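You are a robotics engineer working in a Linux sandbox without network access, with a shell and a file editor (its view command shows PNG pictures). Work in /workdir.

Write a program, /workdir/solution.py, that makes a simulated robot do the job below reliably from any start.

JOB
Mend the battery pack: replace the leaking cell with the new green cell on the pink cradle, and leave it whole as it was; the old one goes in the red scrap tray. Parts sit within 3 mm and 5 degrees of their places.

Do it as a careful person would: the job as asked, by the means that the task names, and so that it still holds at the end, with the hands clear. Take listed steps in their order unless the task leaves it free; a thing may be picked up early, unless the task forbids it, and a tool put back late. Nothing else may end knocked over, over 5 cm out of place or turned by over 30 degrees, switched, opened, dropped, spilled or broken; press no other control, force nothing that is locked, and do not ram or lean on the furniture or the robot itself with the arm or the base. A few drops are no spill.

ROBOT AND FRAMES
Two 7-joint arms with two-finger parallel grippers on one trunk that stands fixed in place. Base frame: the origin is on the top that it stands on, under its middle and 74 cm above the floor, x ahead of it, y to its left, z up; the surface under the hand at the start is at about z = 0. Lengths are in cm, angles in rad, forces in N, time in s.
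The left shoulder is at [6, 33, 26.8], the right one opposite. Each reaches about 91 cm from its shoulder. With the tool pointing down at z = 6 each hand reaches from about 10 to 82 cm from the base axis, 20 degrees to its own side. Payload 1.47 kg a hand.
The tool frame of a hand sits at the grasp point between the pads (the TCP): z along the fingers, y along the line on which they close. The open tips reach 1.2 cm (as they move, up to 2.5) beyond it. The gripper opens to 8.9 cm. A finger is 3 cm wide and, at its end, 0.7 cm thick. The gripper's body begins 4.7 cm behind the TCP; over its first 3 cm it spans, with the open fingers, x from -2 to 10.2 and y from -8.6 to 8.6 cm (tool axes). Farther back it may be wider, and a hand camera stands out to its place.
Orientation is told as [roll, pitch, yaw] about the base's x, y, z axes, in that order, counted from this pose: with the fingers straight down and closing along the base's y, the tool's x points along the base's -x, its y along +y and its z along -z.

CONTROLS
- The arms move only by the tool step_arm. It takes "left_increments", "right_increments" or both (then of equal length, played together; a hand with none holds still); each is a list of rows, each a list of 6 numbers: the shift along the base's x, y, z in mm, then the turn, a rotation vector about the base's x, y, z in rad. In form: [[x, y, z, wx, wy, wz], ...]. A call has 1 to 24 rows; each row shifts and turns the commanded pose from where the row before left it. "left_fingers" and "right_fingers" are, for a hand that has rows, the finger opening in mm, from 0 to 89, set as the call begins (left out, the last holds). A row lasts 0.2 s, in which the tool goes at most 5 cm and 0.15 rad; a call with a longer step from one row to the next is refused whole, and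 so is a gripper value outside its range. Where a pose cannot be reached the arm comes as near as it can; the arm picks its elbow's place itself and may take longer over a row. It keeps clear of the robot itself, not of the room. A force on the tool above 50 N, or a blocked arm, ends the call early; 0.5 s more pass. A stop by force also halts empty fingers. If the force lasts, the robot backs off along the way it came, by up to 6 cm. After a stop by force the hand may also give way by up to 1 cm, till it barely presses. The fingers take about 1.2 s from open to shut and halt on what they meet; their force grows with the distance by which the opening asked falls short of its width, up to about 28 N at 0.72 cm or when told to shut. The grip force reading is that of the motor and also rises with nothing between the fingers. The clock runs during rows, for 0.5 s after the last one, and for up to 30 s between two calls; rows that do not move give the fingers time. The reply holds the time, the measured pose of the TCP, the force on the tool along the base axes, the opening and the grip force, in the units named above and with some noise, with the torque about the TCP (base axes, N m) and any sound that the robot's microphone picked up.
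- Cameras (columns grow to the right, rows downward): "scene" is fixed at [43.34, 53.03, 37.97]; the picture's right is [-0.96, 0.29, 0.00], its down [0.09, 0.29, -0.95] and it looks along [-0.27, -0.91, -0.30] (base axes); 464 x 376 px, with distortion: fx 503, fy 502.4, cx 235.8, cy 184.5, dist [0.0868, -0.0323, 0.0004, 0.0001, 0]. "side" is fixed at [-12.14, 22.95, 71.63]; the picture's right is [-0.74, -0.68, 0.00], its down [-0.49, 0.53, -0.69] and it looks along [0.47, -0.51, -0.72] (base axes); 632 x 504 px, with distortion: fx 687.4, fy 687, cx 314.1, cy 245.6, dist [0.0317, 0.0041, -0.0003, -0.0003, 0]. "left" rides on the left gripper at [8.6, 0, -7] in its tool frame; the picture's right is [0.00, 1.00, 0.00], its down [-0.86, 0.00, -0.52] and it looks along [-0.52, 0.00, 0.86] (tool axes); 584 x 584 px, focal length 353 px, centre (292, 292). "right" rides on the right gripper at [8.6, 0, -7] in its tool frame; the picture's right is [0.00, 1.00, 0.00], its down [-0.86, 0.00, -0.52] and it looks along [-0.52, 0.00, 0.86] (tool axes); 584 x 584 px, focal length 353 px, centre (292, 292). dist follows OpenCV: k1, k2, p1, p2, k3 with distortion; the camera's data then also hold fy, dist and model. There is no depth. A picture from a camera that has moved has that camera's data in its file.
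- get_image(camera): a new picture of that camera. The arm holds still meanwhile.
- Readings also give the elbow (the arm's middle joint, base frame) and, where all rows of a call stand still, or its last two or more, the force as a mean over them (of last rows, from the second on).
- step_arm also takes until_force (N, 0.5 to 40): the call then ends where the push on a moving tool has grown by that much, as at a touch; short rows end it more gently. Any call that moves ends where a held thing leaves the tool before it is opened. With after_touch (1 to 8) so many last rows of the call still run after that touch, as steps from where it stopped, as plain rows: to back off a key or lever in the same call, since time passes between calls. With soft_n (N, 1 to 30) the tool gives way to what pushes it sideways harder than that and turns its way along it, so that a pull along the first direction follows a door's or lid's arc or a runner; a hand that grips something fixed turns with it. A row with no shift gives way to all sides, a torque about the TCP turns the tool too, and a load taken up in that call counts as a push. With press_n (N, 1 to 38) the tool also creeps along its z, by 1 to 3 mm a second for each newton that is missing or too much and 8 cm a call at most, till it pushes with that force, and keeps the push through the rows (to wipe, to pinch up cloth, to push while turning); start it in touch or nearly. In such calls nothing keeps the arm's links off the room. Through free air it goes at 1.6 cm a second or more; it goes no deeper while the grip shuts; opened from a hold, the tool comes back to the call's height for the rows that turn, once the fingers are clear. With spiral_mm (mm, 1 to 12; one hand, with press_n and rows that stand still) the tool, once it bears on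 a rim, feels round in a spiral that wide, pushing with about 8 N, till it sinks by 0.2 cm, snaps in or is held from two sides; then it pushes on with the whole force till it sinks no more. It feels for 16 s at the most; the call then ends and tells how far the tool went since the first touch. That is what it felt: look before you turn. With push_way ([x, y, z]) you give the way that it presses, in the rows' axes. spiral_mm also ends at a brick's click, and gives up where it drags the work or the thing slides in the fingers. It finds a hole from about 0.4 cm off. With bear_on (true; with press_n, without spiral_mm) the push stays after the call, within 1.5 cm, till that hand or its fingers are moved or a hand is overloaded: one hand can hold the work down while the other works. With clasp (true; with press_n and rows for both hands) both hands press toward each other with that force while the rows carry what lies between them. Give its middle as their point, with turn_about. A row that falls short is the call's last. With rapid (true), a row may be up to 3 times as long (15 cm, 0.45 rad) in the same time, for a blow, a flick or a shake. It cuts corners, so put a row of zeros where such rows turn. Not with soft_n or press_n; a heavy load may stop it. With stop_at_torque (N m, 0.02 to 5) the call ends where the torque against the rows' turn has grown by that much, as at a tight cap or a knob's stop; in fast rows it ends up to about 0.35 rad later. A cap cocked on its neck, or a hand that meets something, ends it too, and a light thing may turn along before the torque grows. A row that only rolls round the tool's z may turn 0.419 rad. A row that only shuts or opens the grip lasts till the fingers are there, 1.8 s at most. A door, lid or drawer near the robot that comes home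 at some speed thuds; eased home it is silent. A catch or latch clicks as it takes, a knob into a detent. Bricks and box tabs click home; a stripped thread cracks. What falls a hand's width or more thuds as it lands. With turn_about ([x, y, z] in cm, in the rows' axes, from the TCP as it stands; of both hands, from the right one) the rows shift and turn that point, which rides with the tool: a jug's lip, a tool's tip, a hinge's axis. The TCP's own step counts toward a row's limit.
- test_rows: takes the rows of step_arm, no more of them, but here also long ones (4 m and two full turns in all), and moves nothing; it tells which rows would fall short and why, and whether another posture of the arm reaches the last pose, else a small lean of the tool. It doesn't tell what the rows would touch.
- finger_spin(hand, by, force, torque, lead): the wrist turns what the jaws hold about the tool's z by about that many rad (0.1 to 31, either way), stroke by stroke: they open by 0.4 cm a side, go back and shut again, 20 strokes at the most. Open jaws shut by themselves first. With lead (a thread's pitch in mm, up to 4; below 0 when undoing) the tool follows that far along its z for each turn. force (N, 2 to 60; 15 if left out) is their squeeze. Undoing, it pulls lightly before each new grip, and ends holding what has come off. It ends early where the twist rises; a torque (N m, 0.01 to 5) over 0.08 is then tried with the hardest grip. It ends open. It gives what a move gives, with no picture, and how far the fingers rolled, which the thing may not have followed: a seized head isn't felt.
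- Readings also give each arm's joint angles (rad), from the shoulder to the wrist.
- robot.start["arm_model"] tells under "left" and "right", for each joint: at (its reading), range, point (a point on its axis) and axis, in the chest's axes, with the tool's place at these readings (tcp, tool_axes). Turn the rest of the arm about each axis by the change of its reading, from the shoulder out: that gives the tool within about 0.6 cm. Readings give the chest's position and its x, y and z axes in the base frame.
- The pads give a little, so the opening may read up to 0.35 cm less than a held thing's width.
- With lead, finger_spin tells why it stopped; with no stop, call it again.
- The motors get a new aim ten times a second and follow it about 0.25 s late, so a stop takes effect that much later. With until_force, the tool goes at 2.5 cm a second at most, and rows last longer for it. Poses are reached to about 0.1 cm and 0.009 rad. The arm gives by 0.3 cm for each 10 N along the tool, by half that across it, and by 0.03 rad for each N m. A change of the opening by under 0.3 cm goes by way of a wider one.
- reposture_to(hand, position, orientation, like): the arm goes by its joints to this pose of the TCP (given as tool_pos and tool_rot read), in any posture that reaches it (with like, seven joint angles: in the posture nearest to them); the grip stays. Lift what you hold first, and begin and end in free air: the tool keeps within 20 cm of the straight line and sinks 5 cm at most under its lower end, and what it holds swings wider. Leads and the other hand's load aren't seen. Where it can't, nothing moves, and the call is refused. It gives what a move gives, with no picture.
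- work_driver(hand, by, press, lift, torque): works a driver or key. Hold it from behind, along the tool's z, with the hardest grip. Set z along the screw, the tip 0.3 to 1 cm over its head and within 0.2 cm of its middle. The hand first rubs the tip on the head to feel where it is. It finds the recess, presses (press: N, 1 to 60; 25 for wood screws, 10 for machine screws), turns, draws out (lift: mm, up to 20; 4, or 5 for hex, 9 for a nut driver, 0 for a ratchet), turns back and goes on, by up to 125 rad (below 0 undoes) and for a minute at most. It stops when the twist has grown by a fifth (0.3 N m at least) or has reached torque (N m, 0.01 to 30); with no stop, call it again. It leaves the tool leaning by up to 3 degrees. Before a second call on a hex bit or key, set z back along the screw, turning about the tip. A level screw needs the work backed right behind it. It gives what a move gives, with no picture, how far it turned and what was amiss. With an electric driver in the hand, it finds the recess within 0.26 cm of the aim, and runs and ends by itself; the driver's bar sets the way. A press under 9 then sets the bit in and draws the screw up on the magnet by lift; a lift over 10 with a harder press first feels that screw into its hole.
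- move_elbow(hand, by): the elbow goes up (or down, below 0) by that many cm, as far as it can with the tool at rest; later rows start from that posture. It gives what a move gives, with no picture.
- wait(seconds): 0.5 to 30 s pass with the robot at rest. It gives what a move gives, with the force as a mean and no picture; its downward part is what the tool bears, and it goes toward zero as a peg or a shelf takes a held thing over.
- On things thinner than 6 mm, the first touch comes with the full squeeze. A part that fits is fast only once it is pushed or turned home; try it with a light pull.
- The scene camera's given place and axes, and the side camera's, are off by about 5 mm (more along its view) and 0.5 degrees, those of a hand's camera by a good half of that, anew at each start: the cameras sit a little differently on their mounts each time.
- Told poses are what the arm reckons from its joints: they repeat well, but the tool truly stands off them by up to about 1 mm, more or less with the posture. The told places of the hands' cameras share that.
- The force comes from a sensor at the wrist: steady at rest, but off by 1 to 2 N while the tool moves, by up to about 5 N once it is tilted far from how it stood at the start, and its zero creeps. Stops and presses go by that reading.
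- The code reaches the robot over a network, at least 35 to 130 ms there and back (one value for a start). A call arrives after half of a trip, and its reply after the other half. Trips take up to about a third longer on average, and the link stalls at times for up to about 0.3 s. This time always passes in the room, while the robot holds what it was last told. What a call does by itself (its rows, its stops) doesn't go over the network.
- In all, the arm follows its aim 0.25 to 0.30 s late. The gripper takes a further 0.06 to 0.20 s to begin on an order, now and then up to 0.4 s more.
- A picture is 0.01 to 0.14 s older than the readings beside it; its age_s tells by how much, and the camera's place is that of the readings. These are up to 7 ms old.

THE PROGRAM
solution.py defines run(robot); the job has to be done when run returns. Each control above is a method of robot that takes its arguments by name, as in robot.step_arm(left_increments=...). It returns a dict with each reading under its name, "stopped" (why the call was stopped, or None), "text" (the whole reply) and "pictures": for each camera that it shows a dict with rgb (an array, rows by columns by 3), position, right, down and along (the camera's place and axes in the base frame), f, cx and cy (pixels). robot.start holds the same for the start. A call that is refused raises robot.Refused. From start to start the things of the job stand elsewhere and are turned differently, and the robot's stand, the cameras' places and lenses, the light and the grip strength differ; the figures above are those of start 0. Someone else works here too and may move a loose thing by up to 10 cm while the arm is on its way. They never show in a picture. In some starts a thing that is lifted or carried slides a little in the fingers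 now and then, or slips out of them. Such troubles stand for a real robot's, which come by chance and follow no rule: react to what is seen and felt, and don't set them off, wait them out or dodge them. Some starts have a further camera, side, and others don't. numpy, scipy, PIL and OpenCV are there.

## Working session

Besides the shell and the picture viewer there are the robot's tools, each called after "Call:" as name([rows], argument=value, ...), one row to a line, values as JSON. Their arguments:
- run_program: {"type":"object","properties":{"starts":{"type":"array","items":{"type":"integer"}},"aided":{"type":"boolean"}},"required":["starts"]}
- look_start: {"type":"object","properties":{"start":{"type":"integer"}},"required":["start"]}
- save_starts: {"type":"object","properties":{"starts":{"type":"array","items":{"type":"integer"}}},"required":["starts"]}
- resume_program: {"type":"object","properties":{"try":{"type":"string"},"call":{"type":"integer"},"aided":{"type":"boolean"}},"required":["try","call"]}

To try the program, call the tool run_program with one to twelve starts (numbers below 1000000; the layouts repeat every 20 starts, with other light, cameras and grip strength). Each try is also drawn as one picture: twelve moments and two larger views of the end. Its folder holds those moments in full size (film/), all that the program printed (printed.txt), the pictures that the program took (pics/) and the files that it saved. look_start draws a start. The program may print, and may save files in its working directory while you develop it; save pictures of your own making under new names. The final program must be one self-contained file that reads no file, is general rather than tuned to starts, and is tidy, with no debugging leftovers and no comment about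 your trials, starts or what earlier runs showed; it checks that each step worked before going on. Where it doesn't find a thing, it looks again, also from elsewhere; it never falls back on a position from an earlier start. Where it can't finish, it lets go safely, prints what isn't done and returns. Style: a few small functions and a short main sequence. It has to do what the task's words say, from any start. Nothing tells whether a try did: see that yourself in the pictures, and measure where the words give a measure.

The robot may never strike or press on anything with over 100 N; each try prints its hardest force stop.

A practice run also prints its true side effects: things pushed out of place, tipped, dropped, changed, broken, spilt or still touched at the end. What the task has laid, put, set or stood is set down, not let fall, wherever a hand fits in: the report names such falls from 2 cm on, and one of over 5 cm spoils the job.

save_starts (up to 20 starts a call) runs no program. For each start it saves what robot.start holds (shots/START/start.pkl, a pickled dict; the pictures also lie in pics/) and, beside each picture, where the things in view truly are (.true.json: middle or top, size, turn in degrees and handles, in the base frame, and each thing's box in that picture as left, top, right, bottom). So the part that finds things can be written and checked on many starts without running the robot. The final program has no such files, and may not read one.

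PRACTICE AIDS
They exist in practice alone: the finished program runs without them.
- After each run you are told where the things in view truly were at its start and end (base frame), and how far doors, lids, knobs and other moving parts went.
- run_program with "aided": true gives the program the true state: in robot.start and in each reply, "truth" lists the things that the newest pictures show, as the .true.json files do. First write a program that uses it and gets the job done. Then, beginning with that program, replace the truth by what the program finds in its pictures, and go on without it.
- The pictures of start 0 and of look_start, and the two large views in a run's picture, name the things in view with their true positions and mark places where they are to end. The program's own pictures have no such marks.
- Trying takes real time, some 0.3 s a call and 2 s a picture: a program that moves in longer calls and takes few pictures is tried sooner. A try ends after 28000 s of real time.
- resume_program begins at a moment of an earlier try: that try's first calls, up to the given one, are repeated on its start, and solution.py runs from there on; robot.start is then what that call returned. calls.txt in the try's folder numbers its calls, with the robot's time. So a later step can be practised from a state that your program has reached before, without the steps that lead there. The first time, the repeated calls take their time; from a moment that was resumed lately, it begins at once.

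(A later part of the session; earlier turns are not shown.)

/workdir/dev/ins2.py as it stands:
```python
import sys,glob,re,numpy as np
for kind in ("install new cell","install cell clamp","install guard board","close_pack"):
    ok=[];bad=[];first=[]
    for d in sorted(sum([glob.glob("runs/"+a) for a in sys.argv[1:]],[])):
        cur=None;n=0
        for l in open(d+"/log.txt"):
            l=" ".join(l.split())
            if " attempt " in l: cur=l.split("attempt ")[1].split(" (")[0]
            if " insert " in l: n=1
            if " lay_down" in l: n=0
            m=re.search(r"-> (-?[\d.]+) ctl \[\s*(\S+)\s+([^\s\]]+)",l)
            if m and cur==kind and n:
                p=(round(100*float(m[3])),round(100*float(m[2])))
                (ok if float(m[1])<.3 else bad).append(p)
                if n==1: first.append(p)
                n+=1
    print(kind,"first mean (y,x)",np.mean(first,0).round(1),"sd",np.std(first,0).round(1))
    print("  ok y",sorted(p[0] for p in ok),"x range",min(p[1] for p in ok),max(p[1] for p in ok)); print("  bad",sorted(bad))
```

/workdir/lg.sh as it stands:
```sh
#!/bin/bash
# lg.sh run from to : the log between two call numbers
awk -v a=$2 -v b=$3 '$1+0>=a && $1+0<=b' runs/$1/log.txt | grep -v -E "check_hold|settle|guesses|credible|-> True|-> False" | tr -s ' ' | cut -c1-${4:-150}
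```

```bash
cd /workdir && cp core.py dev/core_v4.py; cat > ev.sh <<'E'
#!/bin/bash
grep -E "@@|!!|##" runs/$1_*/log.txt | grep -v -E "heard: (pop|snap)|MOVED battery pack shell.* 2\.[0-3]\]|touch|grown" | sed "s/runs.$1_start//; s/.log.txt//" | tr -s ' ' | cut -c1-140
E
chmod +x ev.sh; ./ev.sh 016; python3 dev/ins2.py '016_*'; n=$(grep -m1 "left the tool" runs/016_start41/log.txt | awk '{print $1}'); ./lg.sh 016_start41 $((n-8)) $((n+35)) 135; echo; n=$(grep -m1 "attempt.*scrap" runs/016_start56/log.txt | awk '{print $1}'); ./lg.sh 016_start56 $((n+3)) $((n+22)) 135
```

```text
41:142 178 ## test_rows left hand would fall short: row 11, 12, 13, 14, 15, 16, 17, 18, 19, 20 (row 11: the arm would meet the robot's body;
41:143 178 ## test_rows left hand would fall short: row 13, 14, 15, 16, 17, 18, 19, 20, 21, 22 (row 13: the arm would meet the robot's body;
41:144 178 ## test_rows left hand would fall short: row 11, 12, 13, 14, 15, 16, 17, 18, 19, 20 (row 11: the arm would meet the robot's body;
41:145 178 ## test_rows left hand would fall short: row 14, 15, 16, 17, 18, 19, 20, 21, 22 (row 14: the arm would meet the robot's body; sho
41:148 182 ## step_arm stopped in row 10 (left hand): the held thing left the tool; the commanded pose is now the measured one
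41:148 182 @@ SLID leaking cell [ 0.03 -0.1 -2.31 6. ] [ 3.94 -4.68 -3.58 10. ] tool z 6.6 0.56
41:156 189 ## test_rows left hand would fall short: row 17, 18, 19 (row 17: the arm would meet the robot's body; short by 0.6 cm and 0.017 r
41:157 189 ## test_rows left hand would fall short: row 14, 15 (row 14: the arm would meet the robot's body; short by 0.6 cm and 0.0 rad; no
41:158 189 ## test_rows left hand would fall short: row 18, 19, 20 (row 18: the arm would meet the robot's body; short by 0.8 cm and 0.0 rad
41:159 189 ## test_rows left hand would fall short: row 12, 13, 14, 15, 16, 17, 18, 19 (row 12: the arm would meet the other arm; short by 1
41:160 189 ## test_rows left hand would fall short: row 19, 20 (row 19: the arm would meet the robot's body; short by 0.4 cm and 0.0 rad; no
41:161 189 ## test_rows left hand would fall short: row 11, 13, 14, 15, 16, 17, 18, 19, 20 (row 11: the arm would meet the robot's body; sho
41:162 189 ## test_rows left hand would fall short: row 16, 17 (row 16: the arm would meet the robot's body; short by 3.0 cm and 0.0 rad; no
41:178 214 @@ SLID leaking cell [ 0.13 -0.09 -2.48 10. ] [ 0.15 -0.08 -2.48 3. ] tool z 6.8 1.76
41:308 358 !! Trouble('the guard board has slid in the fingers')
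43:142 170 ## test_rows left hand would fall short: row 11, 12, 13, 14, 15, 16, 17, 18, 19 (row 11: the arm would meet the robot's body; sho
43:143 170 ## test_rows left hand would fall short: row 13, 14, 15, 16, 17, 18, 19, 20, 21 (row 13: the arm would meet the robot's body; sho
43:144 170 ## test_rows left hand would fall short: row 11, 12, 13, 14, 15, 16, 17, 18, 19 (row 11: the arm would meet the robot's body; sho
43:145 170 ## test_rows left hand would fall short: row 15, 16, 17, 18, 19, 20, 21, 22 (row 15: the arm would meet the robot's body; short b
46:140 176 @@ MOVED leaking cell [ 16.6 -16. 1.2] [ 16.2 -15.9 1.2] -91.0 8
46:143 178 ## test_rows left hand would fall short: row 11, 12, 13, 14, 15, 16, 17, 18, 19, 20 (row 11: the arm would meet the robot's body;
46:144 178 ## test_rows left hand would fall short: row 13, 14, 15, 16, 17, 18, 19, 20, 21, 22 (row 13: the arm would meet the robot's body;
46:145 178 ## test_rows left hand would fall short: row 11, 12, 13, 14, 15, 16, 17, 18, 19, 20 (row 11: the arm would meet the robot's body;
46:146 178 ## test_rows left hand would fall short: row 14, 15, 16, 17, 18, 19, 20, 21, 22 (row 14: the arm would meet the robot's body; sho
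47:158 195 @@ MOVED green cell [ 40.7 -11.1 0.9] [39.1 -6.1 0.9] -142.0 5
49:117 150 @@ MOVED battery pack lid [ 26.6 -18.5 1.3] [ 25.2 -15.9 1.3] -90.0 0
49:123 157 @@ MOVED battery pack lid [ 25.2 -15.9 1.3] [ 24.9 -15.9 1.6] -90.0 8
49:130 166 @@ MOVED battery pack lid [ 24.9 -15.9 1.6] [ 25.1 -16. 1.3] -90.0 0
49:151 193 ## test_rows left hand would fall short: row 11, 12, 13, 14, 15, 16, 17, 18, 19 (row 11: the arm would meet the robot's body; sho
49:152 193 ## test_rows left hand would fall short: row 13, 14, 15, 16, 17, 18, 19, 20, 21 (row 13: the arm would meet the robot's body; sho
49:153 193 ## test_rows left hand would fall short: row 11, 12, 13, 14, 15, 16, 17, 18, 19 (row 11: the arm would meet the robot's body; sho
49:154 193 ## test_rows left hand would fall short: row 15, 16, 17, 18, 19, 20, 21, 22 (row 15: the arm would meet the robot's body; short b
54:143 179 ## test_rows left hand would fall short: row 11, 12, 13, 14, 15, 16, 17, 18, 19 (row 11: the arm would meet the robot's body; sho
54:144 179 ## test_rows left hand would fall short: row 13, 14, 15, 16, 17, 18, 19, 20, 21 (row 13: the arm would meet the robot's body; sho
54:145 179 ## test_rows left hand would fall short: row 11, 12, 13, 14, 15, 16, 17, 18, 19 (row 11: the arm would meet the robot's body; sho
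54:146 179 ## test_rows left hand would fall short: row 15, 16, 17, 18, 19, 20, 21, 22 (row 15: the arm would meet the robot's body; short b
56:267 330 @@ MOVED blue guard board [ 35.7 -11.1 0.3] [ 35.8 -16.1 0.3] -90.0 0
56:268 331 @@ MOVED blue guard board [ 35.8 -16.1 0.3] [ 35.9 -17.8 0.3] -90.0 0
57:296 325 @@ MOVED battery pack shell [ 28.3 -12.3 1.5] [ 28.2 -12.2 1.9] -89.0 0
59:153 183 ## test_rows left hand would fall short: row 20 (row 20: the arm would meet the robot's body; short by 1.2 cm and 0.035 rad; no c
59:154 183 ## test_rows left hand would fall short: row 15 (row 15: the arm would meet the robot's body; short by 1.2 cm and 0.0 rad; no cle
59:155 183 ## test_rows left hand would fall short: row 14, 15 (row 14: the arm would meet the robot's body; short by 0.0 cm and 0.157 rad; 
59:156 183 ## test_rows left hand would fall short: row 22 (row 22: the arm would meet the robot's body; short by 0.4 cm and 0.0 rad; no cle
59:157 183 ## test_rows left hand would fall short: row 20 (row 20: the arm would meet the robot's body; short by 0.9 cm and 0.087 rad; no c
59:158 183 ## test_rows left hand would fall short: row 21 (row 21: the arm would meet the robot's body; short by 1.0 cm and 0.0 rad; no cle
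install new cell first mean (y,x) nan sd nan
140 176 fit v22 leaking 0.57 (16.61 -15.89 1.22|0.000 0.001 4.701) err [-0.09 0.01 0.02] yaw -90.0 tilt 6 dx 0.02
140 176 in_hand (0.02 0.00 -2.23|0.000 0.003 3.142) 1.8
141 178 height_at [[ 19.39 -32.82 10.9 ]
141 178 -> [0. 0. 0. 0. 0.]
141 178 height_at [[ 19.86 -36.01 10.42]
141 178 -> [0. 0. 0. 0. 0.]
141 178 height_at [[ 20.32 -39.21 9.95]
141 178 -> [0. 0. 0. 0. 0.]
141 178 height_at [[ 20.79 -42.4 9.48]
141 178 -> [0. 0. 0. 0. 0.]
141 178 height_at [[ 21.25 -45.6 9. ]
141 178 -> [0. 0. 0. 0. 0.]
141 178 height_at [[ 21.71 -48.79 8.53]
141 178 -> [0. 0. 0. 0. 0.]
142 178 ## test_rows left hand would fall short: row 11, 12, 13, 14, 15, 16, 17, 18, 19, 20 (row 11: the arm would meet the robot's bod
142 178 height_at [[ 18.6 -26.42 11.81]
142 178 -> [0. 0. 0. 0. 0.]
142 178 height_at [[ 19.04 -29.62 11.34]
142 178 -> [0. 0. 0. 0. 0.]
142 178 height_at [[ 19.49 -32.81 10.87]
142 178 -> [0. 0. 0. 0. 0.]
142 178 height_at [[ 19.93 -36.01 10.4 ]
142 178 -> [0. 0. 0. 0. 0.]
142 178 height_at [[ 20.38 -39.2 9.94]
142 178 -> [0. 0. 0. 0. 0.]
142 178 height_at [[ 20.82 -42.4 9.47]
142 178 -> [0. 0. 0. 0. 0.]
142 178 height_at [[ 21.27 -45.6 9. ]
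142 178 -> [0. 0. 0. 0. 0.]
142 178 height_at [[ 21.71 -48.79 8.53]
142 178 -> [0. 0. 0. 0. 0.]
143 178 ## test_rows left hand would fall short: row 13, 14, 15, 16, 17, 18, 19, 20, 21, 22 (row 13: the arm would meet the robot's bod
143 178 height_at [[ 19.36 -32.82 10.91]
143 178 -> [0. 0. 0. 0. 0.]
143 178 height_at [[ 19.8 -36.02 10.44]
143 178 -> [0. 0. 0. 0. 0.]
143 178 height_at [[ 20.25 -39.21 9.97]
143 178 -> [0. 0. 0. 0. 0.]
143 178 height_at [[ 20.69 -42.41 9.5 ]
143 178 -> [0. 0. 0. 0. 0.]
143 178 height_at [[ 21.13 -45.6 9.03]
143 178 -> [0. 0. 0. 0. 0.]
143 178 height_at [[ 21.58 -48.8 8.57]
143 178 -> [0. 0. 0. 0. 0.]
143 178 height_at [[ 21.71 -48.79 8.53]
143 178 -> [0. 0. 0. 0. 0.]
143 178 height_at [[ 21.71 -48.79 8.53]
143 178 -> [0. 0. 0. 0. 0.]
144 178 ## test_rows left hand would fall short: row 11, 12, 13, 14, 15, 16, 17, 18, 19, 20 (row 11: the arm would meet the robot's bod
144 178 height_at [[ 20.16 -26.53 11.8 ]
144 178 -> [0. 0. 0. 0. 0.]
144 178 height_at [[ 20.38 -29.71 11.33]
144 178 -> [0. 0. 0. 0. 0.]
144 178 height_at [[ 20.61 -32.89 10.87]
144 178 -> [0. 0. 0. 0. 0.]
144 178 height_at [[ 20.83 -36.07 10.4 ]
144 178 -> [0. 0. 0. 0. 0.]
144 178 height_at [[ 21.05 -39.25 9.93]
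144 178 -> [0. 0. 0. 0. 0.]
144 178 height_at [[ 21.27 -42.43 9.46]
144 178 -> [0. 0. 0. 0. 0.]
144 178 height_at [[ 21.49 -45.61 9. ]
144 178 -> [0. 0. 0. 0. 0.]
144 178 height_at [[ 21.71 -48.79 8.53]
144 178 -> [0. 0. 0. 0. 0.]
145 178 ## test_rows left hand would fall short: row 14, 15, 16, 17, 18, 19, 20, 21, 22 (row 14: the arm would meet the robot's body; s
145 178 height_at [[ 21.4 -28.82 11.29]
145 178 -> [0. 0. 0. 0. 0.]
145 178 height_at [[ 22.78 -29.8 11.01]
145 178 -> [0. 0. 0. 0. 0.]
145 178 height_at [[ 24.09 -30.64 10.72]
145 178 -> [0. 0. 0. 0. 0.]
145 178 height_at [[ 25.3 -31.35 10.44]
145 178 -> [0. 0. 0. 0. 0.]
145 178 height_at [[ 26.41 -31.95 10.15]
145 178 -> [0. 0. 0. 0. 0.]
145 178 height_at [[ 27.39 -32.45 9.87]
145 178 -> [0. 0. 0. 0. 0.]
145 178 height_at [[ 28.25 -32.87 9.58]
145 178 -> [0. 0. 0. 0. 0.]
145 178 height_at [[ 28.96 -33.21 9.29]
145 178 -> [0. 0. 0. 0. 0.]
145 178 height_at [[ 29.53 -33.51 8.99]
145 178 -> [0. 0. 0. 0. 0.]
145 178 height_at [[ 29.94 -33.77 8.7 ]
145 178 -> [0. 0. 0. 0. 0.]
145 178 height_at [[ 30.19 -34.02 8.4 ]
145 178 -> [0. 0. 0. 0. 0.]
145 178 height_at [[ 30.29 -34.27 8.11]
145 178 -> [0. 0. 0. 0. 0.]
145 178 height_at [[ 30.24 -34.54 7.81]
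145 178 -> [0. 0. 0. 0. 0.]
146 178 height_at [[ 21.4 -28.82 11.72]
146 178 -> [0. 0. 0. 0. 0.]
146 178 height_at [[ 22.78 -29.8 11.65]
146 178 -> [0. 0. 0. 0. 0.]
146 178 height_at [[ 24.09 -30.64 11.58]
146 178 -> [0. 0. 0. 0. 0.]
146 178 height_at [[ 25.3 -31.35 11.51]
146 178 -> [0. 0. 0. 0. 0.]
146 178 height_at [[ 26.41 -31.95 11.44]
146 178 -> [0. 0. 0. 0. 0.]
146 178 height_at [[ 27.39 -32.45 11.37]
146 178 -> [0. 0. 0. 0. 0.]
146 178 height_at [[ 28.25 -32.87 11.29]
146 178 -> [0. 0. 0. 0. 0.]
146 178 height_at [[ 28.96 -33.21 11.21]
146 178 -> [0. 0. 0. 0. 0.]
146 178 height_at [[ 29.53 -33.51 11.14]
146 178 -> [0. 0. 0. 0. 0.]
146 178 height_at [[ 29.94 -33.77 11.06]
146 178 -> [0. 0. 0. 0. 0.]
146 178 height_at [[ 30.19 -34.02 10.98]
146 178 -> [0. 0. 0. 0. 0.]
146 178 height_at [[ 30.29 -34.27 10.89]
146 178 -> [0. 0. 0. 0. 0.]
146 178 height_at [[ 30.24 -34.54 10.81]
146 178 -> [0. 0. 0. 0. 0.]
148 182 ## step_arm stopped in row 10 (left hand): the held thing left the tool; the commanded pose is now the measured one
148 182 @@ SLID leaking cell [ 0.03 -0.1 -2.31 6. ] [ 3.94 -4.68 -3.58 10. ] tool z 6.6 0.56
148 182 free_hand 
148 182 release (18.12 -28.83 4.36|-0.138 0.008 -0.669)
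151 185 scrapped 
151 185 search scrap tray
151 185 height_at [[ 28.32 -33. 19.13]
151 185 -> [0. 0. 0. 0. 0.]
151 185 height_at [[ 28.24 -32.87 21.43]
151 185 -> [0. 0. 0. 0. 0.]
151 185 height_at [[ 28.11 -32.65 23.73]
151 185 -> [0. 0. 0. 0. 0.]
151 185 height_at [[ 27.94 -32.32 26.02]
151 185 -> [0. 0. 0. 0. 0.]
151 185 height_at [[ 27.75 -31.89 28.29]
151 185 -> [0. 0. 0. 0. 0.]
151 185 height_at [[ 27.54 -31.36 30.56]
151 185 -> [0. 0. 0. 0. 0.]
151 185 height_at [[ 27.34 -30.72 32.82]
151 185 -> [0. 0. 0. 0. 0.]
151 185 height_at [[ 27.16 -29.98 35.06]
151 185 -> [0. 0. 0. 0. 0.]
151 185 height_at [[ 27. -29.15 37.3 ]
151 185 -> [0. 0. 0. 0. 0.]
155 189 height_at [ 19.72 -38.25 0. ]
155 189 -> 0.00
155 189 height_at [ 19.72 -38.25 0. ]
155 189 -> 0.00
155 189 height_at [ 19.72 -38.25 0. ]
155 189 -> 0.00
155 189 spot v23 scrap tray True 
155 189 fit v23 red scrap 0.91 (19.72 -38.25 0.00|0.000 0.000 -0.003) err [-0.08 -0.05 0. ] yaw 0.0 tilt 0
155 189 height_at [[ 27.13 -30.95 32.28]
155 189 -> [0. 0. 0. 0. 0.]
155 189 height_at [[ 27.26 -31.69 29.81]
155 189 -> [0. 0. 0. 0. 0.]
155 189 height_at [[ 27.4 -32.31 27.33]
155 189 -> [0. 0. 0. 0. 0.]
155 189 height_at [[ 27.52 -32.82 24.84]
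155 189 -> [0. 0. 0. 0. 0.]
155 189 height_at [[ 27.62 -33.21 22.35]
155 189 -> [0. 0. 0. 0. 0.]
155 189 height_at [[ 27.67 -33.5 19.84]
155 189 -> [0. 0. 0. 0. 0.]
155 189 height_at [[ 27.67 -33.69 17.32]
155 189 -> [0. 0. 0. 0. 0.]
155 189 height_at [[ 27.6 -33.77 14.8 ]
155 189 -> [0. 0. 0. 0. 0.]
156 189 ## test_rows left hand would fall short: row 17, 18, 19 (row 17: the arm would meet the robot's body; short by 0.6 cm and 0.017
156 189 height_at [[ 27.77 -29.24 36.86]
156 189 -> [0. 0. 0. 0. 0.]
156 189 height_at [[ 28.65 -29.21 36.53]
156 189 -> [0. 0. 0. 0. 0.]
156 189 height_at [[ 29.54 -29.07 36.19]
156 189 -> [0. 0. 0. 0. 0.]
156 189 height_at [[ 30.43 -28.82 35.84]
156 189 -> [0. 0. 0. 0. 0.]
156 189 height_at [[ 31.31 -28.46 35.47]
156 189 -> [0. 0. 0. 0. 0.]
156 189 height_at [[ 32.16 -27.98 35.1 ]
156 189 -> [0. 0. 0. 0. 0.]
156 189 height_at [[ 32.98 -27.4 34.72]
156 189 -> [0. 0. 0. 0. 0.]
156 189 height_at [[ 33.73 -26.71 34.33]
156 189 -> [0. 0. 0. 0. 0.]
156 189 height_at [[ 34.42 -25.92 33.93]
156 189 -> [0. 0. 0. 0. 0.]
156 189 height_at [[ 33.44 -27.04 31.2 ]
156 189 -> [0. 0. 0. 0. 0.]
156 189 height_at [[ 32.47 -28.17 28.46]
156 189 -> [0. 0. 0. 0. 0.]
156 189 height_at [[ 31.5 -29.29 25.73]
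156 189 -> [0. 0. 0. 0. 0.]
156 189 height_at [[ 30.52 -30.41 23. ]
156 189 -> [0. 0. 0. 0. 0.]
156 189 height_at [[ 29.55 -31.53 20.27]
156 189 -> [0. 0. 0. 0. 0.]
156 189 height_at [[ 28.57 -32.65 17.53]
156 189 -> [0. 0. 0. 0. 0.]
156 189 height_at [[ 27.6 -33.77 14.8 ]
156 189 -> [0. 0. 0. 0. 0.]
157 189 ## test_rows left hand would fall short: row 14, 15 (row 14: the arm would meet the robot's body; short by 0.6 cm and 0.0 rad; 
157 189 height_at [[ 24.98 -31.42 31.72]
157 189 -> [0. 0. 0. 0. 0.]
157 189 height_at [[ 24.01 -32.54 28.98]
157 189 -> [0. 0. 0. 0. 0.]
157 189 height_at [[ 23.04 -33.66 26.25]
157 189 -> [0. 0. 0. 0. 0.]
157 189 height_at [[ 22.06 -34.78 23.52]
157 189 -> [0. 0. 0. 0. 0.]
157 189 height_at [[ 21.09 -35.91 20.78]
157 189 -> [0. 0. 0. 0. 0.]
157 189 height_at [[ 20.12 -37.03 18.05]
157 189 -> [0. 0. 0. 0. 0.]
157 189 height_at [[ 20.96 -37.09 17.73]
157 189 -> [0. 0. 0. 0. 0.]
157 189 height_at [[ 21.83 -37.06 17.4 ]
157 189 -> [0. 0. 0. 0. 0.]
157 189 height_at [[ 22.72 -36.92 17.06]
157 189 -> [ 0. 0. 0. 14. 0.]
157 189 height_at [[ 25. -27.76 30.86]
157 189 -> [0. 0. 0. 0. 0.]
157 189 height_at [[ 24.03 -27.06 27.7 ]
157 189 -> [0. 0. 0. 0. 0.]
157 189 height_at [[ 23.06 -26.35 24.54]
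157 189 -> [0. 0. 0. 0. 0.]
< truncated lines 272-305 >
... 189 height_at [[ 24.18 -30.53 34.87]
158 189 -> [0. 0. 0. 0. 0.]
158 189 height_at [[ 22.74 -31.01 33.7 ]
158 189 -> [0. 0. 0. 0. 0.]
158 189 height_at [[ 21.3 -31.35 32.54]
158 189 -> [0. 0. 0. 0. 0.]
158 189 height_at [[ 19.85 -31.56 31.37]
158 189 -> [0. 0. 0. 0. 0.]
158 189 height_at [[ 18.43 -31.63 30.2 ]
158 189 -> [0. 0. 0. 0. 0.]
158 189 height_at [[ 17.04 -31.56 29.03]
158 189 -> [0. 0. 0. 0. 0.]
158 189 height_at [[ 15.71 -31.36 27.86]
158 189 -> [0. 0. 0. 0. 0.]
158 189 height_at [[ 14.46 -31.04 26.68]
158 189 -> [0. 0. 0. 0. 0.]
158 189 height_at [[ 13.29 -30.6 25.5 ]
158 189 -> [0. 0. 0. 0. 0.]
158 189 height_at [[ 12.23 -30.06 24.32]
158 189 -> [14. 0. 0. 0. 0.]
158 189 height_at [[ 11.28 -29.43 23.14]
158 189 -> [14. 0. 0. 0. 0.]
158 189 height_at [[ 10.46 -28.73 21.95]
158 189 -> [14. 0. 0. 0. 0.]
158 189 height_at [[ 9.79 -27.96 20.76]
158 189 -> [14. 0. 0. 0. 0.]
158 189 height_at [[ 9.25 -27.15 19.57]
158 189 -> [14. 0. 0. 0. 0.]
158 189 height_at [[ 8.87 -26.32 18.38]
158 189 -> [14. 0. 0. 0. 0.]
158 189 height_at [[ 8.64 -25.49 17.19]
158 189 -> [0. 0. 0. 0. 0.]
158 189 height_at [[ 8.57 -24.67 16. ]
158 189 -> [0. 0. 0. 0. 0.]
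158 189 height_at [[ 8.65 -23.89 14.8 ]
158 189 -> [0. 0. 0. 0. 0.]
159 189 ## test_rows left hand would fall short: row 12, 13, 14, 15, 16, 17, 18, 19 (row 12: the arm would meet the other arm; short by
159 189 height_at [[ 25.94 -29.5 37.03]
159 189 -> [0. 0. 0. 0. 0.]
159 189 height_at [[ 24.89 -29.7 36.88]
159 189 -> [0. 0. 0. 0. 0.]
159 189 height_at [[ 23.82 -29.77 36.72]
159 189 -> [0. 0. 0. 0. 0.]
159 189 height_at [[ 22.73 -29.7 36.57]
159 189 -> [0. 0. 0. 0. 0.]
159 189 height_at [[ 21.64 -29.49 36.41]
159 189 -> [0. 0. 0. 0. 0.]
159 189 height_at [[ 20.58 -29.15 36.24]
159 189 -> [0. 0. 0. 0. 0.]
159 189 height_at [[ 19.55 -28.67 36.08]
159 189 -> [0. 0. 0. 0. 0.]
159 189 height_at [[ 18.58 -28.06 35.91]
159 189 -> [0. 0. 0. 0. 0.]
159 189 height_at [[ 17.69 -27.32 35.74]
159 189 -> [0. 0. 0. 0. 0.]
159 189 height_at [[ 16.88 -26.47 35.57]
159 189 -> [0. 0. 0. 0. 0.]
159 189 height_at [[ 16.17 -25.52 35.39]
159 189 -> [0. 0. 0. 0. 0.]
159 189 height_at [[ 15.59 -24.47 35.22]
159 189 -> [0. 0. 0. 0. 0.]
159 189 height_at [[ 15.13 -23.35 35.04]
159 189 -> [0. 0. 0. 0. 0.]
159 189 height_at [[ 14.81 -22.18 34.86]
159 189 -> [0. 0. 0. 0. 0.]
159 189 height_at [[ 14.63 -20.96 34.68]
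159 189 -> [0. 0. 0. 0. 0.]
159 189 height_at [[ 14.61 -19.71 34.49]
159 189 -> [0. 0. 0. 0. 0.]
159 189 height_at [[ 14.74 -18.47 34.31]
159 189 -> [0. 0. 0. 0. 0.]
159 189 height_at [[ 15.03 -17.23 34.12]
159 189 -> [0. 0. 0. 0. 0.]
159 189 height_at [[ 15.46 -16.04 33.93]
159 189 -> [0. 0. 0. 0. 0.]
159 189 height_at [[ 14.49 -17.16 31.2 ]
159 189 -> [0. 0. 0. 0. 0.]
159 189 height_at [[ 13.52 -18.28 28.46]
159 189 -> [0. 0. 0. 0. 0.]
159 189 height_at [[ 12.54 -19.4 25.73]
159 189 -> [0. 0. 0. 0. 0.]
159 189 height_at [[ 11.57 -20.52 23. ]
159 189 -> [0. 0. 0. 0. 0.]
159 189 height_at [[ 10.59 -21.64 20.27]
159 189 -> [0. 0. 0. 0. 0.]
159 189 height_at [[ 9.62 -22.77 17.53]
159 189 -> [0. 0. 0. 0. 0.]
159 189 height_at [[ 8.65 -23.89 14.8 ]
159 189 -> [0. 0. 0. 0. 0.]
160 189 ## test_rows left hand would fall short: row 19, 20 (row 19: the arm would meet the robot's body; short by 0.4 cm and 0.0 rad; 
160 189 height_at [[ 24.98 -31.42 31.72]
160 189 -> [0. 0. 0. 0. 0.]
160 189 height_at [[ 24.01 -32.54 28.98]
160 189 -> [0. 0. 0. 0. 0.]
160 189 height_at [[ 23.04 -33.66 26.25]
160 189 -> [0. 0. 0. 0. 0.]
160 189 height_at [[ 22.06 -34.78 23.52]
160 189 -> [0. 0. 0. 0. 0.]
160 189 height_at [[ 21.09 -35.91 20.78]
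160 189 -> [0. 0. 0. 0. 0.]
160 189 height_at [[ 20.12 -37.03 18.05]
160 189 -> [0. 0. 0. 0. 0.]
160 189 height_at [[ 19.12 -37.35 17.9 ]
160 189 -> [0. 0. 0. 0. 0.]
160 189 height_at [[ 18.08 -37.55 17.75]
160 189 -> [0. 0. 0. 0. 0.]
160 189 height_at [[ 17. -37.62 17.59]
160 189 -> [0. 0. 0. 0. 0.]
160 189 height_at [[ 15.91 -37.55 17.44]
160 189 -> [ 0. 14. 0. 0. 0.]
160 189 height_at [[ 14.83 -37.34 17.28]
160 189 -> [ 0. 14. 0. 0. 0.]
160 189 height_at [[ 13.76 -37. 17.11]
160 189 -> [ 0. 14. 0. 0. 0.]
160 189 height_at [[ 12.74 -36.52 16.95]
160 189 -> [ 0. 14. 0. 0. 0.]
160 189 height_at [[ 11.77 -35.91 16.78]
160 189 -> [14. 14. 0. 0. 0.]
160 189 height_at [[ 10.87 -35.17 16.61]
160 189 -> [14. 14. 0. 0. 0.]
160 189 height_at [[ 10.06 -34.32 16.44]
160 189 -> [14. 14. 0. 0. 0.]
160 189 height_at [[ 9.36 -33.37 16.26]
160 189 -> [14. 14. 0. 0. 0.]
160 189 height_at [[ 8.77 -32.32 16.09]
160 189 -> [14. 14. 0. 0. 0.]
160 189 height_at [[ 8.31 -31.21 15.91]
160 189 -> [14. 14. 0. 0. 0.]
160 189 height_at [[ 7.99 -30.03 15.73]
160 189 -> [14. 0. 0. 0. 0.]
160 189 height_at [[ 7.82 -28.81 15.55]
160 189 -> [14. 0. 0. 0. 0.]
160 189 height_at [[ 7.79 -27.56 15.36]
160 189 -> [14. 0. 0. 0. 0.]
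160 189 height_at [[ 7.93 -26.32 15.18]
160 189 -> [14. 0. 0. 0. 0.]
160 189 height_at [[ 8.21 -25.08 14.99]
160 189 -> [0. 0. 0. 0. 0.]
160 189 height_at [[ 8.65 -23.89 14.8 ]
160 189 -> [0. 0. 0. 0. 0.]
160 189 height_at [[ 8.65 -23.89 14.8 ]
160 189 -> [0. 0. 0. 0. 0.]
161 189 ## test_rows left hand would fall short: row 11, 13, 14, 15, 16, 17, 18, 19, 20 (row 11: the arm would meet the robot's body; s
161 189 height_at [[ 25. -27.76 30.86]
161 189 -> [0. 0. 0. 0. 0.]
161 189 height_at [[ 24.03 -27.06 27.7 ]
161 189 -> [0. 0. 0. 0. 0.]
161 189 height_at [[ 23.06 -26.35 24.54]
161 189 -> [0. 0. 0. 0. 0.]
161 189 height_at [[ 22.09 -25.64 21.37]
161 189 -> [0. 0. 0. 0. 0.]
161 189 height_at [[ 21.12 -24.94 18.21]
161 189 -> [0. 0. 0. 0. 0.]
161 189 height_at [[ 20.15 -24.23 15.05]
161 189 -> [0. 0. 0. 0. 0.]
161 189 height_at [[ 19.16 -24.55 14.9 ]
161 189 -> [0. 0. 0. 0. 0.]
161 189 height_at [[ 18.12 -24.75 14.75]
161 189 -> [0. 0. 0. 0. 0.]
161 189 height_at [[ 17.04 -24.82 14.59]
161 189 -> [0. 0. 0. 0. 0.]
161 189 height_at [[ 15.95 -24.75 14.44]
161 189 -> [0. 0. 0. 0. 0.]
161 189 height_at [[ 14.87 -24.55 14.28]
161 189 -> [0. 0. 0. 0. 0.]
161 189 height_at [[ 13.8 -24.2 14.11]
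161 189 -> [0. 0. 0. 0. 0.]
161 189 height_at [[ 12.78 -23.72 13.95]
161 189 -> [0. 0. 0. 0. 0.]
161 189 height_at [[ 11.81 -23.11 13.78]
161 189 -> [0. 0. 0. 0. 0.]
161 189 height_at [[ 10.91 -22.38 13.61]
161 189 -> [0. 0. 0. 0. 0.]
161 189 height_at [[ 10.1 -21.53 13.44]
161 189 -> [0. 0. 0. 0. 0.]
161 189 height_at [[ 9.4 -20.57 13.26]
161 189 -> [0. 0. 0. 0. 0.]
161 189 height_at [[ 8.81 -19.53 13.09]
161 189 -> [0. 0. 0. 0. 0.]
161 189 height_at [[ 8.35 -18.41 12.91]
161 189 -> [0. 0. 0. 0. 0.]
161 189 height_at [[ 8.03 -17.23 12.73]
161 189 -> [0. 0. 0. 0. 0.]
161 189 height_at [[ 7.86 -16.01 12.55]
161 189 -> [0. 0. 0. 0. 0.]
161 189 height_at [[ 7.83 -14.77 12.36]
161 189 -> [0. 0. 0. 0. 0.]
161 189 height_at [[ 7.96 -13.52 12.18]
161 189 -> [0. 0. 0. 0. 0.]
161 189 height_at [[ 8.25 -12.29 11.99]
161 189 -> [0. 0. 0. 0. 0.]
161 189 height_at [[ 8.69 -11.09 11.8 ]
161 189 -> [0. 0. 0. 0. 0.]
161 189 height_at [[ 8.68 -14.29 12.55]
161 189 -> [0. 0. 0. 0. 0.]
161 189 height_at [[ 8.67 -17.49 13.3 ]
161 189 -> [0. 0. 0. 0. 0.]
161 189 height_at [[ 8.66 -20.69 14.05]
161 189 -> [0. 0. 0. 0. 0.]
161 189 height_at [[ 8.65 -23.89 14.8 ]
161 189 -> [0. 0. 0. 0. 0.]
162 189 ## test_rows left hand would fall short: row 16, 17 (row 16: the arm would meet the robot's body; short by 3.0 cm and 0.0 rad; 
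162 189 height_at [[ 28.2 -29.49 35.09]
162 189 -> [0. 0. 0. 0. 0.]
162 189 height_at [[ 28.81 -29.47 34.04]
162 189 -> [0. 0. 0. 0. 0.]
162 189 height_at [[ 29.37 -29.34 32.98]
162 189 -> [0. 0. 0. 0. 0.]
162 189 height_at [[ 29.89 -29.1 31.93]
162 189 -> [0. 0. 0. 0. 0.]
162 189 height_at [[ 30.33 -28.75 30.87]
162 189 -> [0. 0. 0. 0. 0.]
162 189 height_at [[ 30.69 -28.3 29.81]
162 189 -> [0. 0. 0. 0. 0.]
162 189 height_at [[ 30.96 -27.77 28.75]
162 189 -> [0. 0. 0. 0. 0.]
162 189 height_at [[ 31.12 -27.16 27.69]
162 189 -> [0. 0. 0. 0. 0.]
162 189 height_at [[ 31.17 -26.49 26.62]
162 189 -> [0. 0. 0. 0. 0.]
162 189 height_at [[ 31.1 -25.77 25.56]
162 189 -> [0. 0. 0. 0. 0.]
162 189 height_at [[ 30.89 -25.01 24.49]
162 189 -> [0. 0. 0. 0. 0.]
162 189 height_at [[ 30.55 -24.24 23.42]
162 189 -> [0. 0. 0. 0. 0.]
162 189 height_at [[ 30.07 -23.46 22.35]
162 189 -> [0. 0. 0. 0. 0.]
162 189 height_at [[ 29.45 -22.69 21.27]
162 189 -> [0. 0. 0. 0. 0.]
162 189 height_at [[ 28.7 -21.96 20.2 ]
162 189 -> [0. 0. 0. 0. 0.]
162 189 height_at [[ 27.81 -21.28 19.12]
162 189 -> [0. 0. 0. 0. 0.]
162 189 height_at [[ 26.79 -20.66 18.04]
162 189 -> [0. 0. 0. 0. 0.]
162 189 height_at [[ 25.66 -20.13 16.96]
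162 189 -> [0. 0. 0. 0. 0.]
162 189 height_at [[ 24.41 -19.68 15.88]
162 189 -> [0. 0. 0. 0. 0.]
162 189 height_at [[ 23.07 -19.35 14.8 ]
162 189 -> [0. 0. 0. 0. 0.]
166 197 height_at [ 17.85 -22.84 2.63]
166 197 -> 0.00
166 197 height_at [ 17.85 -22.84 2.63]
166 197 -> 0.00
166 197 height_at [ 17.85 -22.84 2.63]
166 197 -> 0.00
166 197 spot v24 leaking cell True askew
166 197 fit v24 leaking 0.84 (17.85 -22.84 2.63|-0.002 0.244 4.853) err [0.05 0.06 0.23] yaw -80.0 tilt 10
166 197 height_at [[ 25.5 -20.29 14.86]
166 197 -> [0. 0. 0. 0. 0.]
166 197 height_at [[ 26.47 -21.01 14.85]
166 197 -> [0. 0. 0. 0. 0.]
166 197 height_at [[ 27.28 -21.86 14.85]
166 197 -> [0. 0. 0. 0. 0.]
166 197 height_at [[ 27.93 -22.82 14.85]
166 197 -> [0. 0. 0. 0. 0.]
166 197 height_at [[ 28.39 -23.85 14.84]
166 197 -> [0. 0. 0. 0. 0.]
166 197 height_at [[ 28.65 -24.94 14.84]
166 197 -> [0. 0. 0. 0. 0.]
166 197 height_at [[ 28.72 -26.05 14.83]
166 197 -> [0. 0. 0. 0. 0.]
166 197 height_at [[ 28.59 -27.17 14.83]
166 197 -> [0. 0. 0. 0. 0.]
166 197 height_at [[ 28.26 -28.25 14.83]
166 197 -> [0. 0. 0. 0. 0.]
166 197 height_at [[ 27.73 -29.28 14.82]
166 197 -> [0. 0. 0. 0. 0.]
166 197 height_at [[ 27.03 -30.22 14.82]
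166 197 -> [0. 0. 0. 0. 0.]
166 197 height_at [[ 26.15 -31.06 14.82]
166 197 -> [0. 0. 0. 0. 0.]
166 197 height_at [[ 25.12 -31.77 14.81]
166 197 -> [0. 0. 0. 0. 0.]
166 197 height_at [[ 23.95 -32.34 14.81]
166 197 -> [0. 0. 0. 0. 0.]
166 197 height_at [[ 22.67 -32.74 14.8 ]
166 197 -> [0. 0. 0. 0. 0.]
166 197 height_at [[ 21.3 -32.96 14.8 ]
166 197 -> [0. 0. 0. 0. 0.]
170 204 height_at [ 17.89 -23.38 2.81]
170 204 -> 0.00
170 204 height_at [ 17.83 -23.04 2.68]
170 204 -> 0.00
170 204 height_at [ 17.83 -23.04 2.68]
170 204 -> 0.00
170 204 spot v25 leaking cell True askew
170 204 fit v25 leaking 0.93 (17.83 -23.04 2.68|-0.000 0.126 4.885) err [ 0.03 -0.14 0.28] yaw -80.0 tilt 10
170 204 pinch leaking cell (0.00 0.00 2.25|0.000 0.000 3.142) 1.80
170 204 height_at [[ 21.74 -33.86 8.55]
170 204 -> [0. 0. 0. 0. 0.]
175 211 fit v26 leaking 0.48 (17.87 -23.17 2.65|-0.002 0.126 4.889) err [-0.03 -0.27 0.25] yaw -80.0 tilt 10 dx 0.13
175 211 in_hand (-0.13 0.00 -2.24|0.000 -0.004 3.142) 1.76
175 211 free_hand 
175 211 lay_down 
178 214 @@ SLID leaking cell [ 0.13 -0.09 -2.48 10. ] [ 0.15 -0.08 -2.48 3. ] tool z 6.8 1.76
178 214 free_spot False
178 214 height_at [[[[ -4.08 -62.41 8.11]
178 214 -> [[[ 0. 0. 0. 0. 0. ]
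178 214 height_at [[[[ 4.41 -50.08 8.11]
178 214 -> [[[ 0. 0. 0. 0. 0. ]
178 214 height_at [[[[-16.41 -53.92 8.11]
178 214 -> [[[ 0. 0. 0. 0. 0. ]
178 214 height_at [[[[ -7.92 -41.59 8.11]
178 214 -> [[[ 0. 0. 0. 0. 0. ]
178 214 -> (29.80 -11.20 0.90|0.000 0.000 4.705)
178 214 height_at [[ 25.69 -28.51 11.79]
178 214 -> [0. 0. 0. 0. 0.]
178 214 height_at [[ 27.7 -26.22 11.78]
178 214 -> [0. 0. 0. 0. 0.]
178 214 height_at [[ 29.72 -23.93 11.77]
178 214 -> [0. 0. 0. 0. 0.]
178 214 height_at [[ 31.72 -21.61 11.76]
178 214 -> [0. 0. 0. 0. 0.]
180 217 touch_down (29.80 -11.20 0.90|0.000 0.000 4.705)
181 221 -> 0.42 ctl [ 0.07 -0.06]
181 221 release (29.80 -11.20 0.90|0.000 0.000 4.705)

132 170 height_at [ 29.73 -33.24 0. ]
132 170 -> 0.00
132 170 height_at [ 31.18 -33.24 0. ]
132 170 -> 0.00
132 170 spot v20 scrap tray True 
132 170 fit v20 red scrap 0.93 (29.73 -33.24 0.00|0.000 0.000 -0.001) err [-0.07 -0.04 -0. ] yaw 0.0 tilt 0
132 170 height_at [[ 27.48 -27.05 30.14]
132 170 -> [0. 0. 0. 0. 0.]
132 170 height_at [[ 27.7 -25.99 26.5 ]
132 170 -> [0. 0. 0. 0. 0.]
132 170 height_at [[ 27.92 -24.9 22.85]
132 170 -> [0. 0. 0. 0. 0.]
132 170 height_at [[ 28.15 -23.78 19.18]
132 170 -> [0. 0. 0. 0. 0.]
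132 170 height_at [[ 28.37 -22.64 15.5 ]
132 170 -> [0. 0. 0. 0. 0.]
132 170 height_at [[ 28.6 -21.47 11.8 ]
132 170 -> [0. 0. 0. 0. 0.]
136 174 fit v21 leaking 0.67 (26.73 -10.94 1.20|0.000 0.000 4.711) err [ 0.03 0.06 -0. ] yaw -90.0 tilt 7
136 174 spot v21 leaking cell False 
136 174 search leaking cell
136 174 height_at [[ 28.07 -23.79 19.13]
136 174 -> [0. 0. 0. 0. 0.]
136 174 height_at [[ 27.85 -24.91 22.8 ]
136 174 -> [0. 0. 0. 0. 0.]
136 174 height_at [[ 27.64 -26.01 26.45]
136 174 -> [0. 0. 0. 0. 0.]
136 174 height_at [[ 27.43 -27.08 30.09]
136 174 -> [0. 0. 0. 0. 0.]
136 174 height_at [[ 27.21 -28.12 33.7 ]
136 174 -> [0. 0. 0. 0. 0.]
136 174 height_at [[ 27. -29.15 37.3 ]
136 174 -> [0. 0. 0. 0. 0.]
140 180 height_at [ 26.67 -11.13 1.2 ]
140 180 -> 0.00
140 180 height_at [ 26.64 -10.37 1.8 ]
140 180 -> 0.00
140 180 height_at [ 26.6 -11.65 2.41]
140 180 -> 0.00
140 180 spot v22 leaking cell True askew
140 180 fit v22 leaking 0.91 (26.60 -11.65 2.41|-0.000 -0.045 4.718) err [-0.1 -0.65 1.21] yaw -90.0 tilt 7
140 180 height_at [[ 27.54 -27.25 31. ]
140 180 -> [0. 0. 0. 0. 0.]
140 180 height_at [[ 27.76 -26.28 27.79]
140 180 -> [0. 0. 0. 0. 0.]
140 180 height_at [[ 27.99 -25.28 24.56]
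140 180 -> [0. 0. 0. 0. 0.]
140 180 height_at [[ 28.21 -24.26 21.32]
140 180 -> [0. 0. 0. 0. 0.]
140 180 height_at [[ 28.43 -23.21 18.07]
140 180 -> [0. 0. 0. 0. 0.]
140 180 height_at [[ 28.65 -22.14 14.8 ]
140 180 -> [0. 0. 0. 0. 0.]
144 186 height_at [ 26.71 -11.13 1.49]
144 186 -> 0.00
144 186 height_at [ 26.71 -11.12 1.47]
144 186 -> 0.00
144 186 spot v23 leaking cell True askew
144 186 fit v23 leaking 0.79 (26.71 -11.13 1.49|-0.000 -0.024 4.716) err [ 0.01 -0.13 0.29] yaw -90.0 tilt 7
148 190 height_at [ 26.73 -10.99 1.29]
148 190 -> 0.00
148 190 spot v24 leaking cell True askew
148 190 fit v24 leaking 0.75 (26.73 -10.99 1.29|-0.000 -0.001 4.715) err [0.03 0.01 0.09] yaw -90.0 tilt 7
148 190 pinch leaking cell (0.00 0.00 2.25|0.000 0.000 3.142) 1.80
148 190 height_at [[ 28.76 -21.48 8.55]
148 190 -> [0. 0. 0. 0. 0.]
numpy/_core/fromnumeric.py:3860: RuntimeWarning: Mean of empty slice.
  return _methods._mean(a, axis=axis, dtype=dtype,
numpy/_core/_methods.py:144: RuntimeWarning: invalid value encountered in scalar divide
  ret = ret.dtype.type(ret / rcount)
numpy/_core/_methods.py:222: RuntimeWarning: Degrees of freedom <= 0 for slice
  ret = _var(a, axis=axis, dtype=dtype, out=out, ddof=ddof,
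numpy/_core/_methods.py:180: RuntimeWarning: invalid value encountered in divide
  arrmean = um.true_divide(arrmean, div, out=arrmean,
numpy/_core/_methods.py:214: RuntimeWarning: invalid value encountered in scalar divide
  ret = ret.dtype.type(ret / rcount)
Traceback (most recent call last):
  File "/workdir/dev/ins2.py", line 18, in <module>
    print("  ok y",sorted(p[0] for p in ok),"x range",min(p[1] for p in ok),max(p[1] for p in ok)); print("  bad",sorted(bad))
                                                      ~~~^^^^^^^^^^^^^^^^^^
ValueError: min() iterable argument is empty
```

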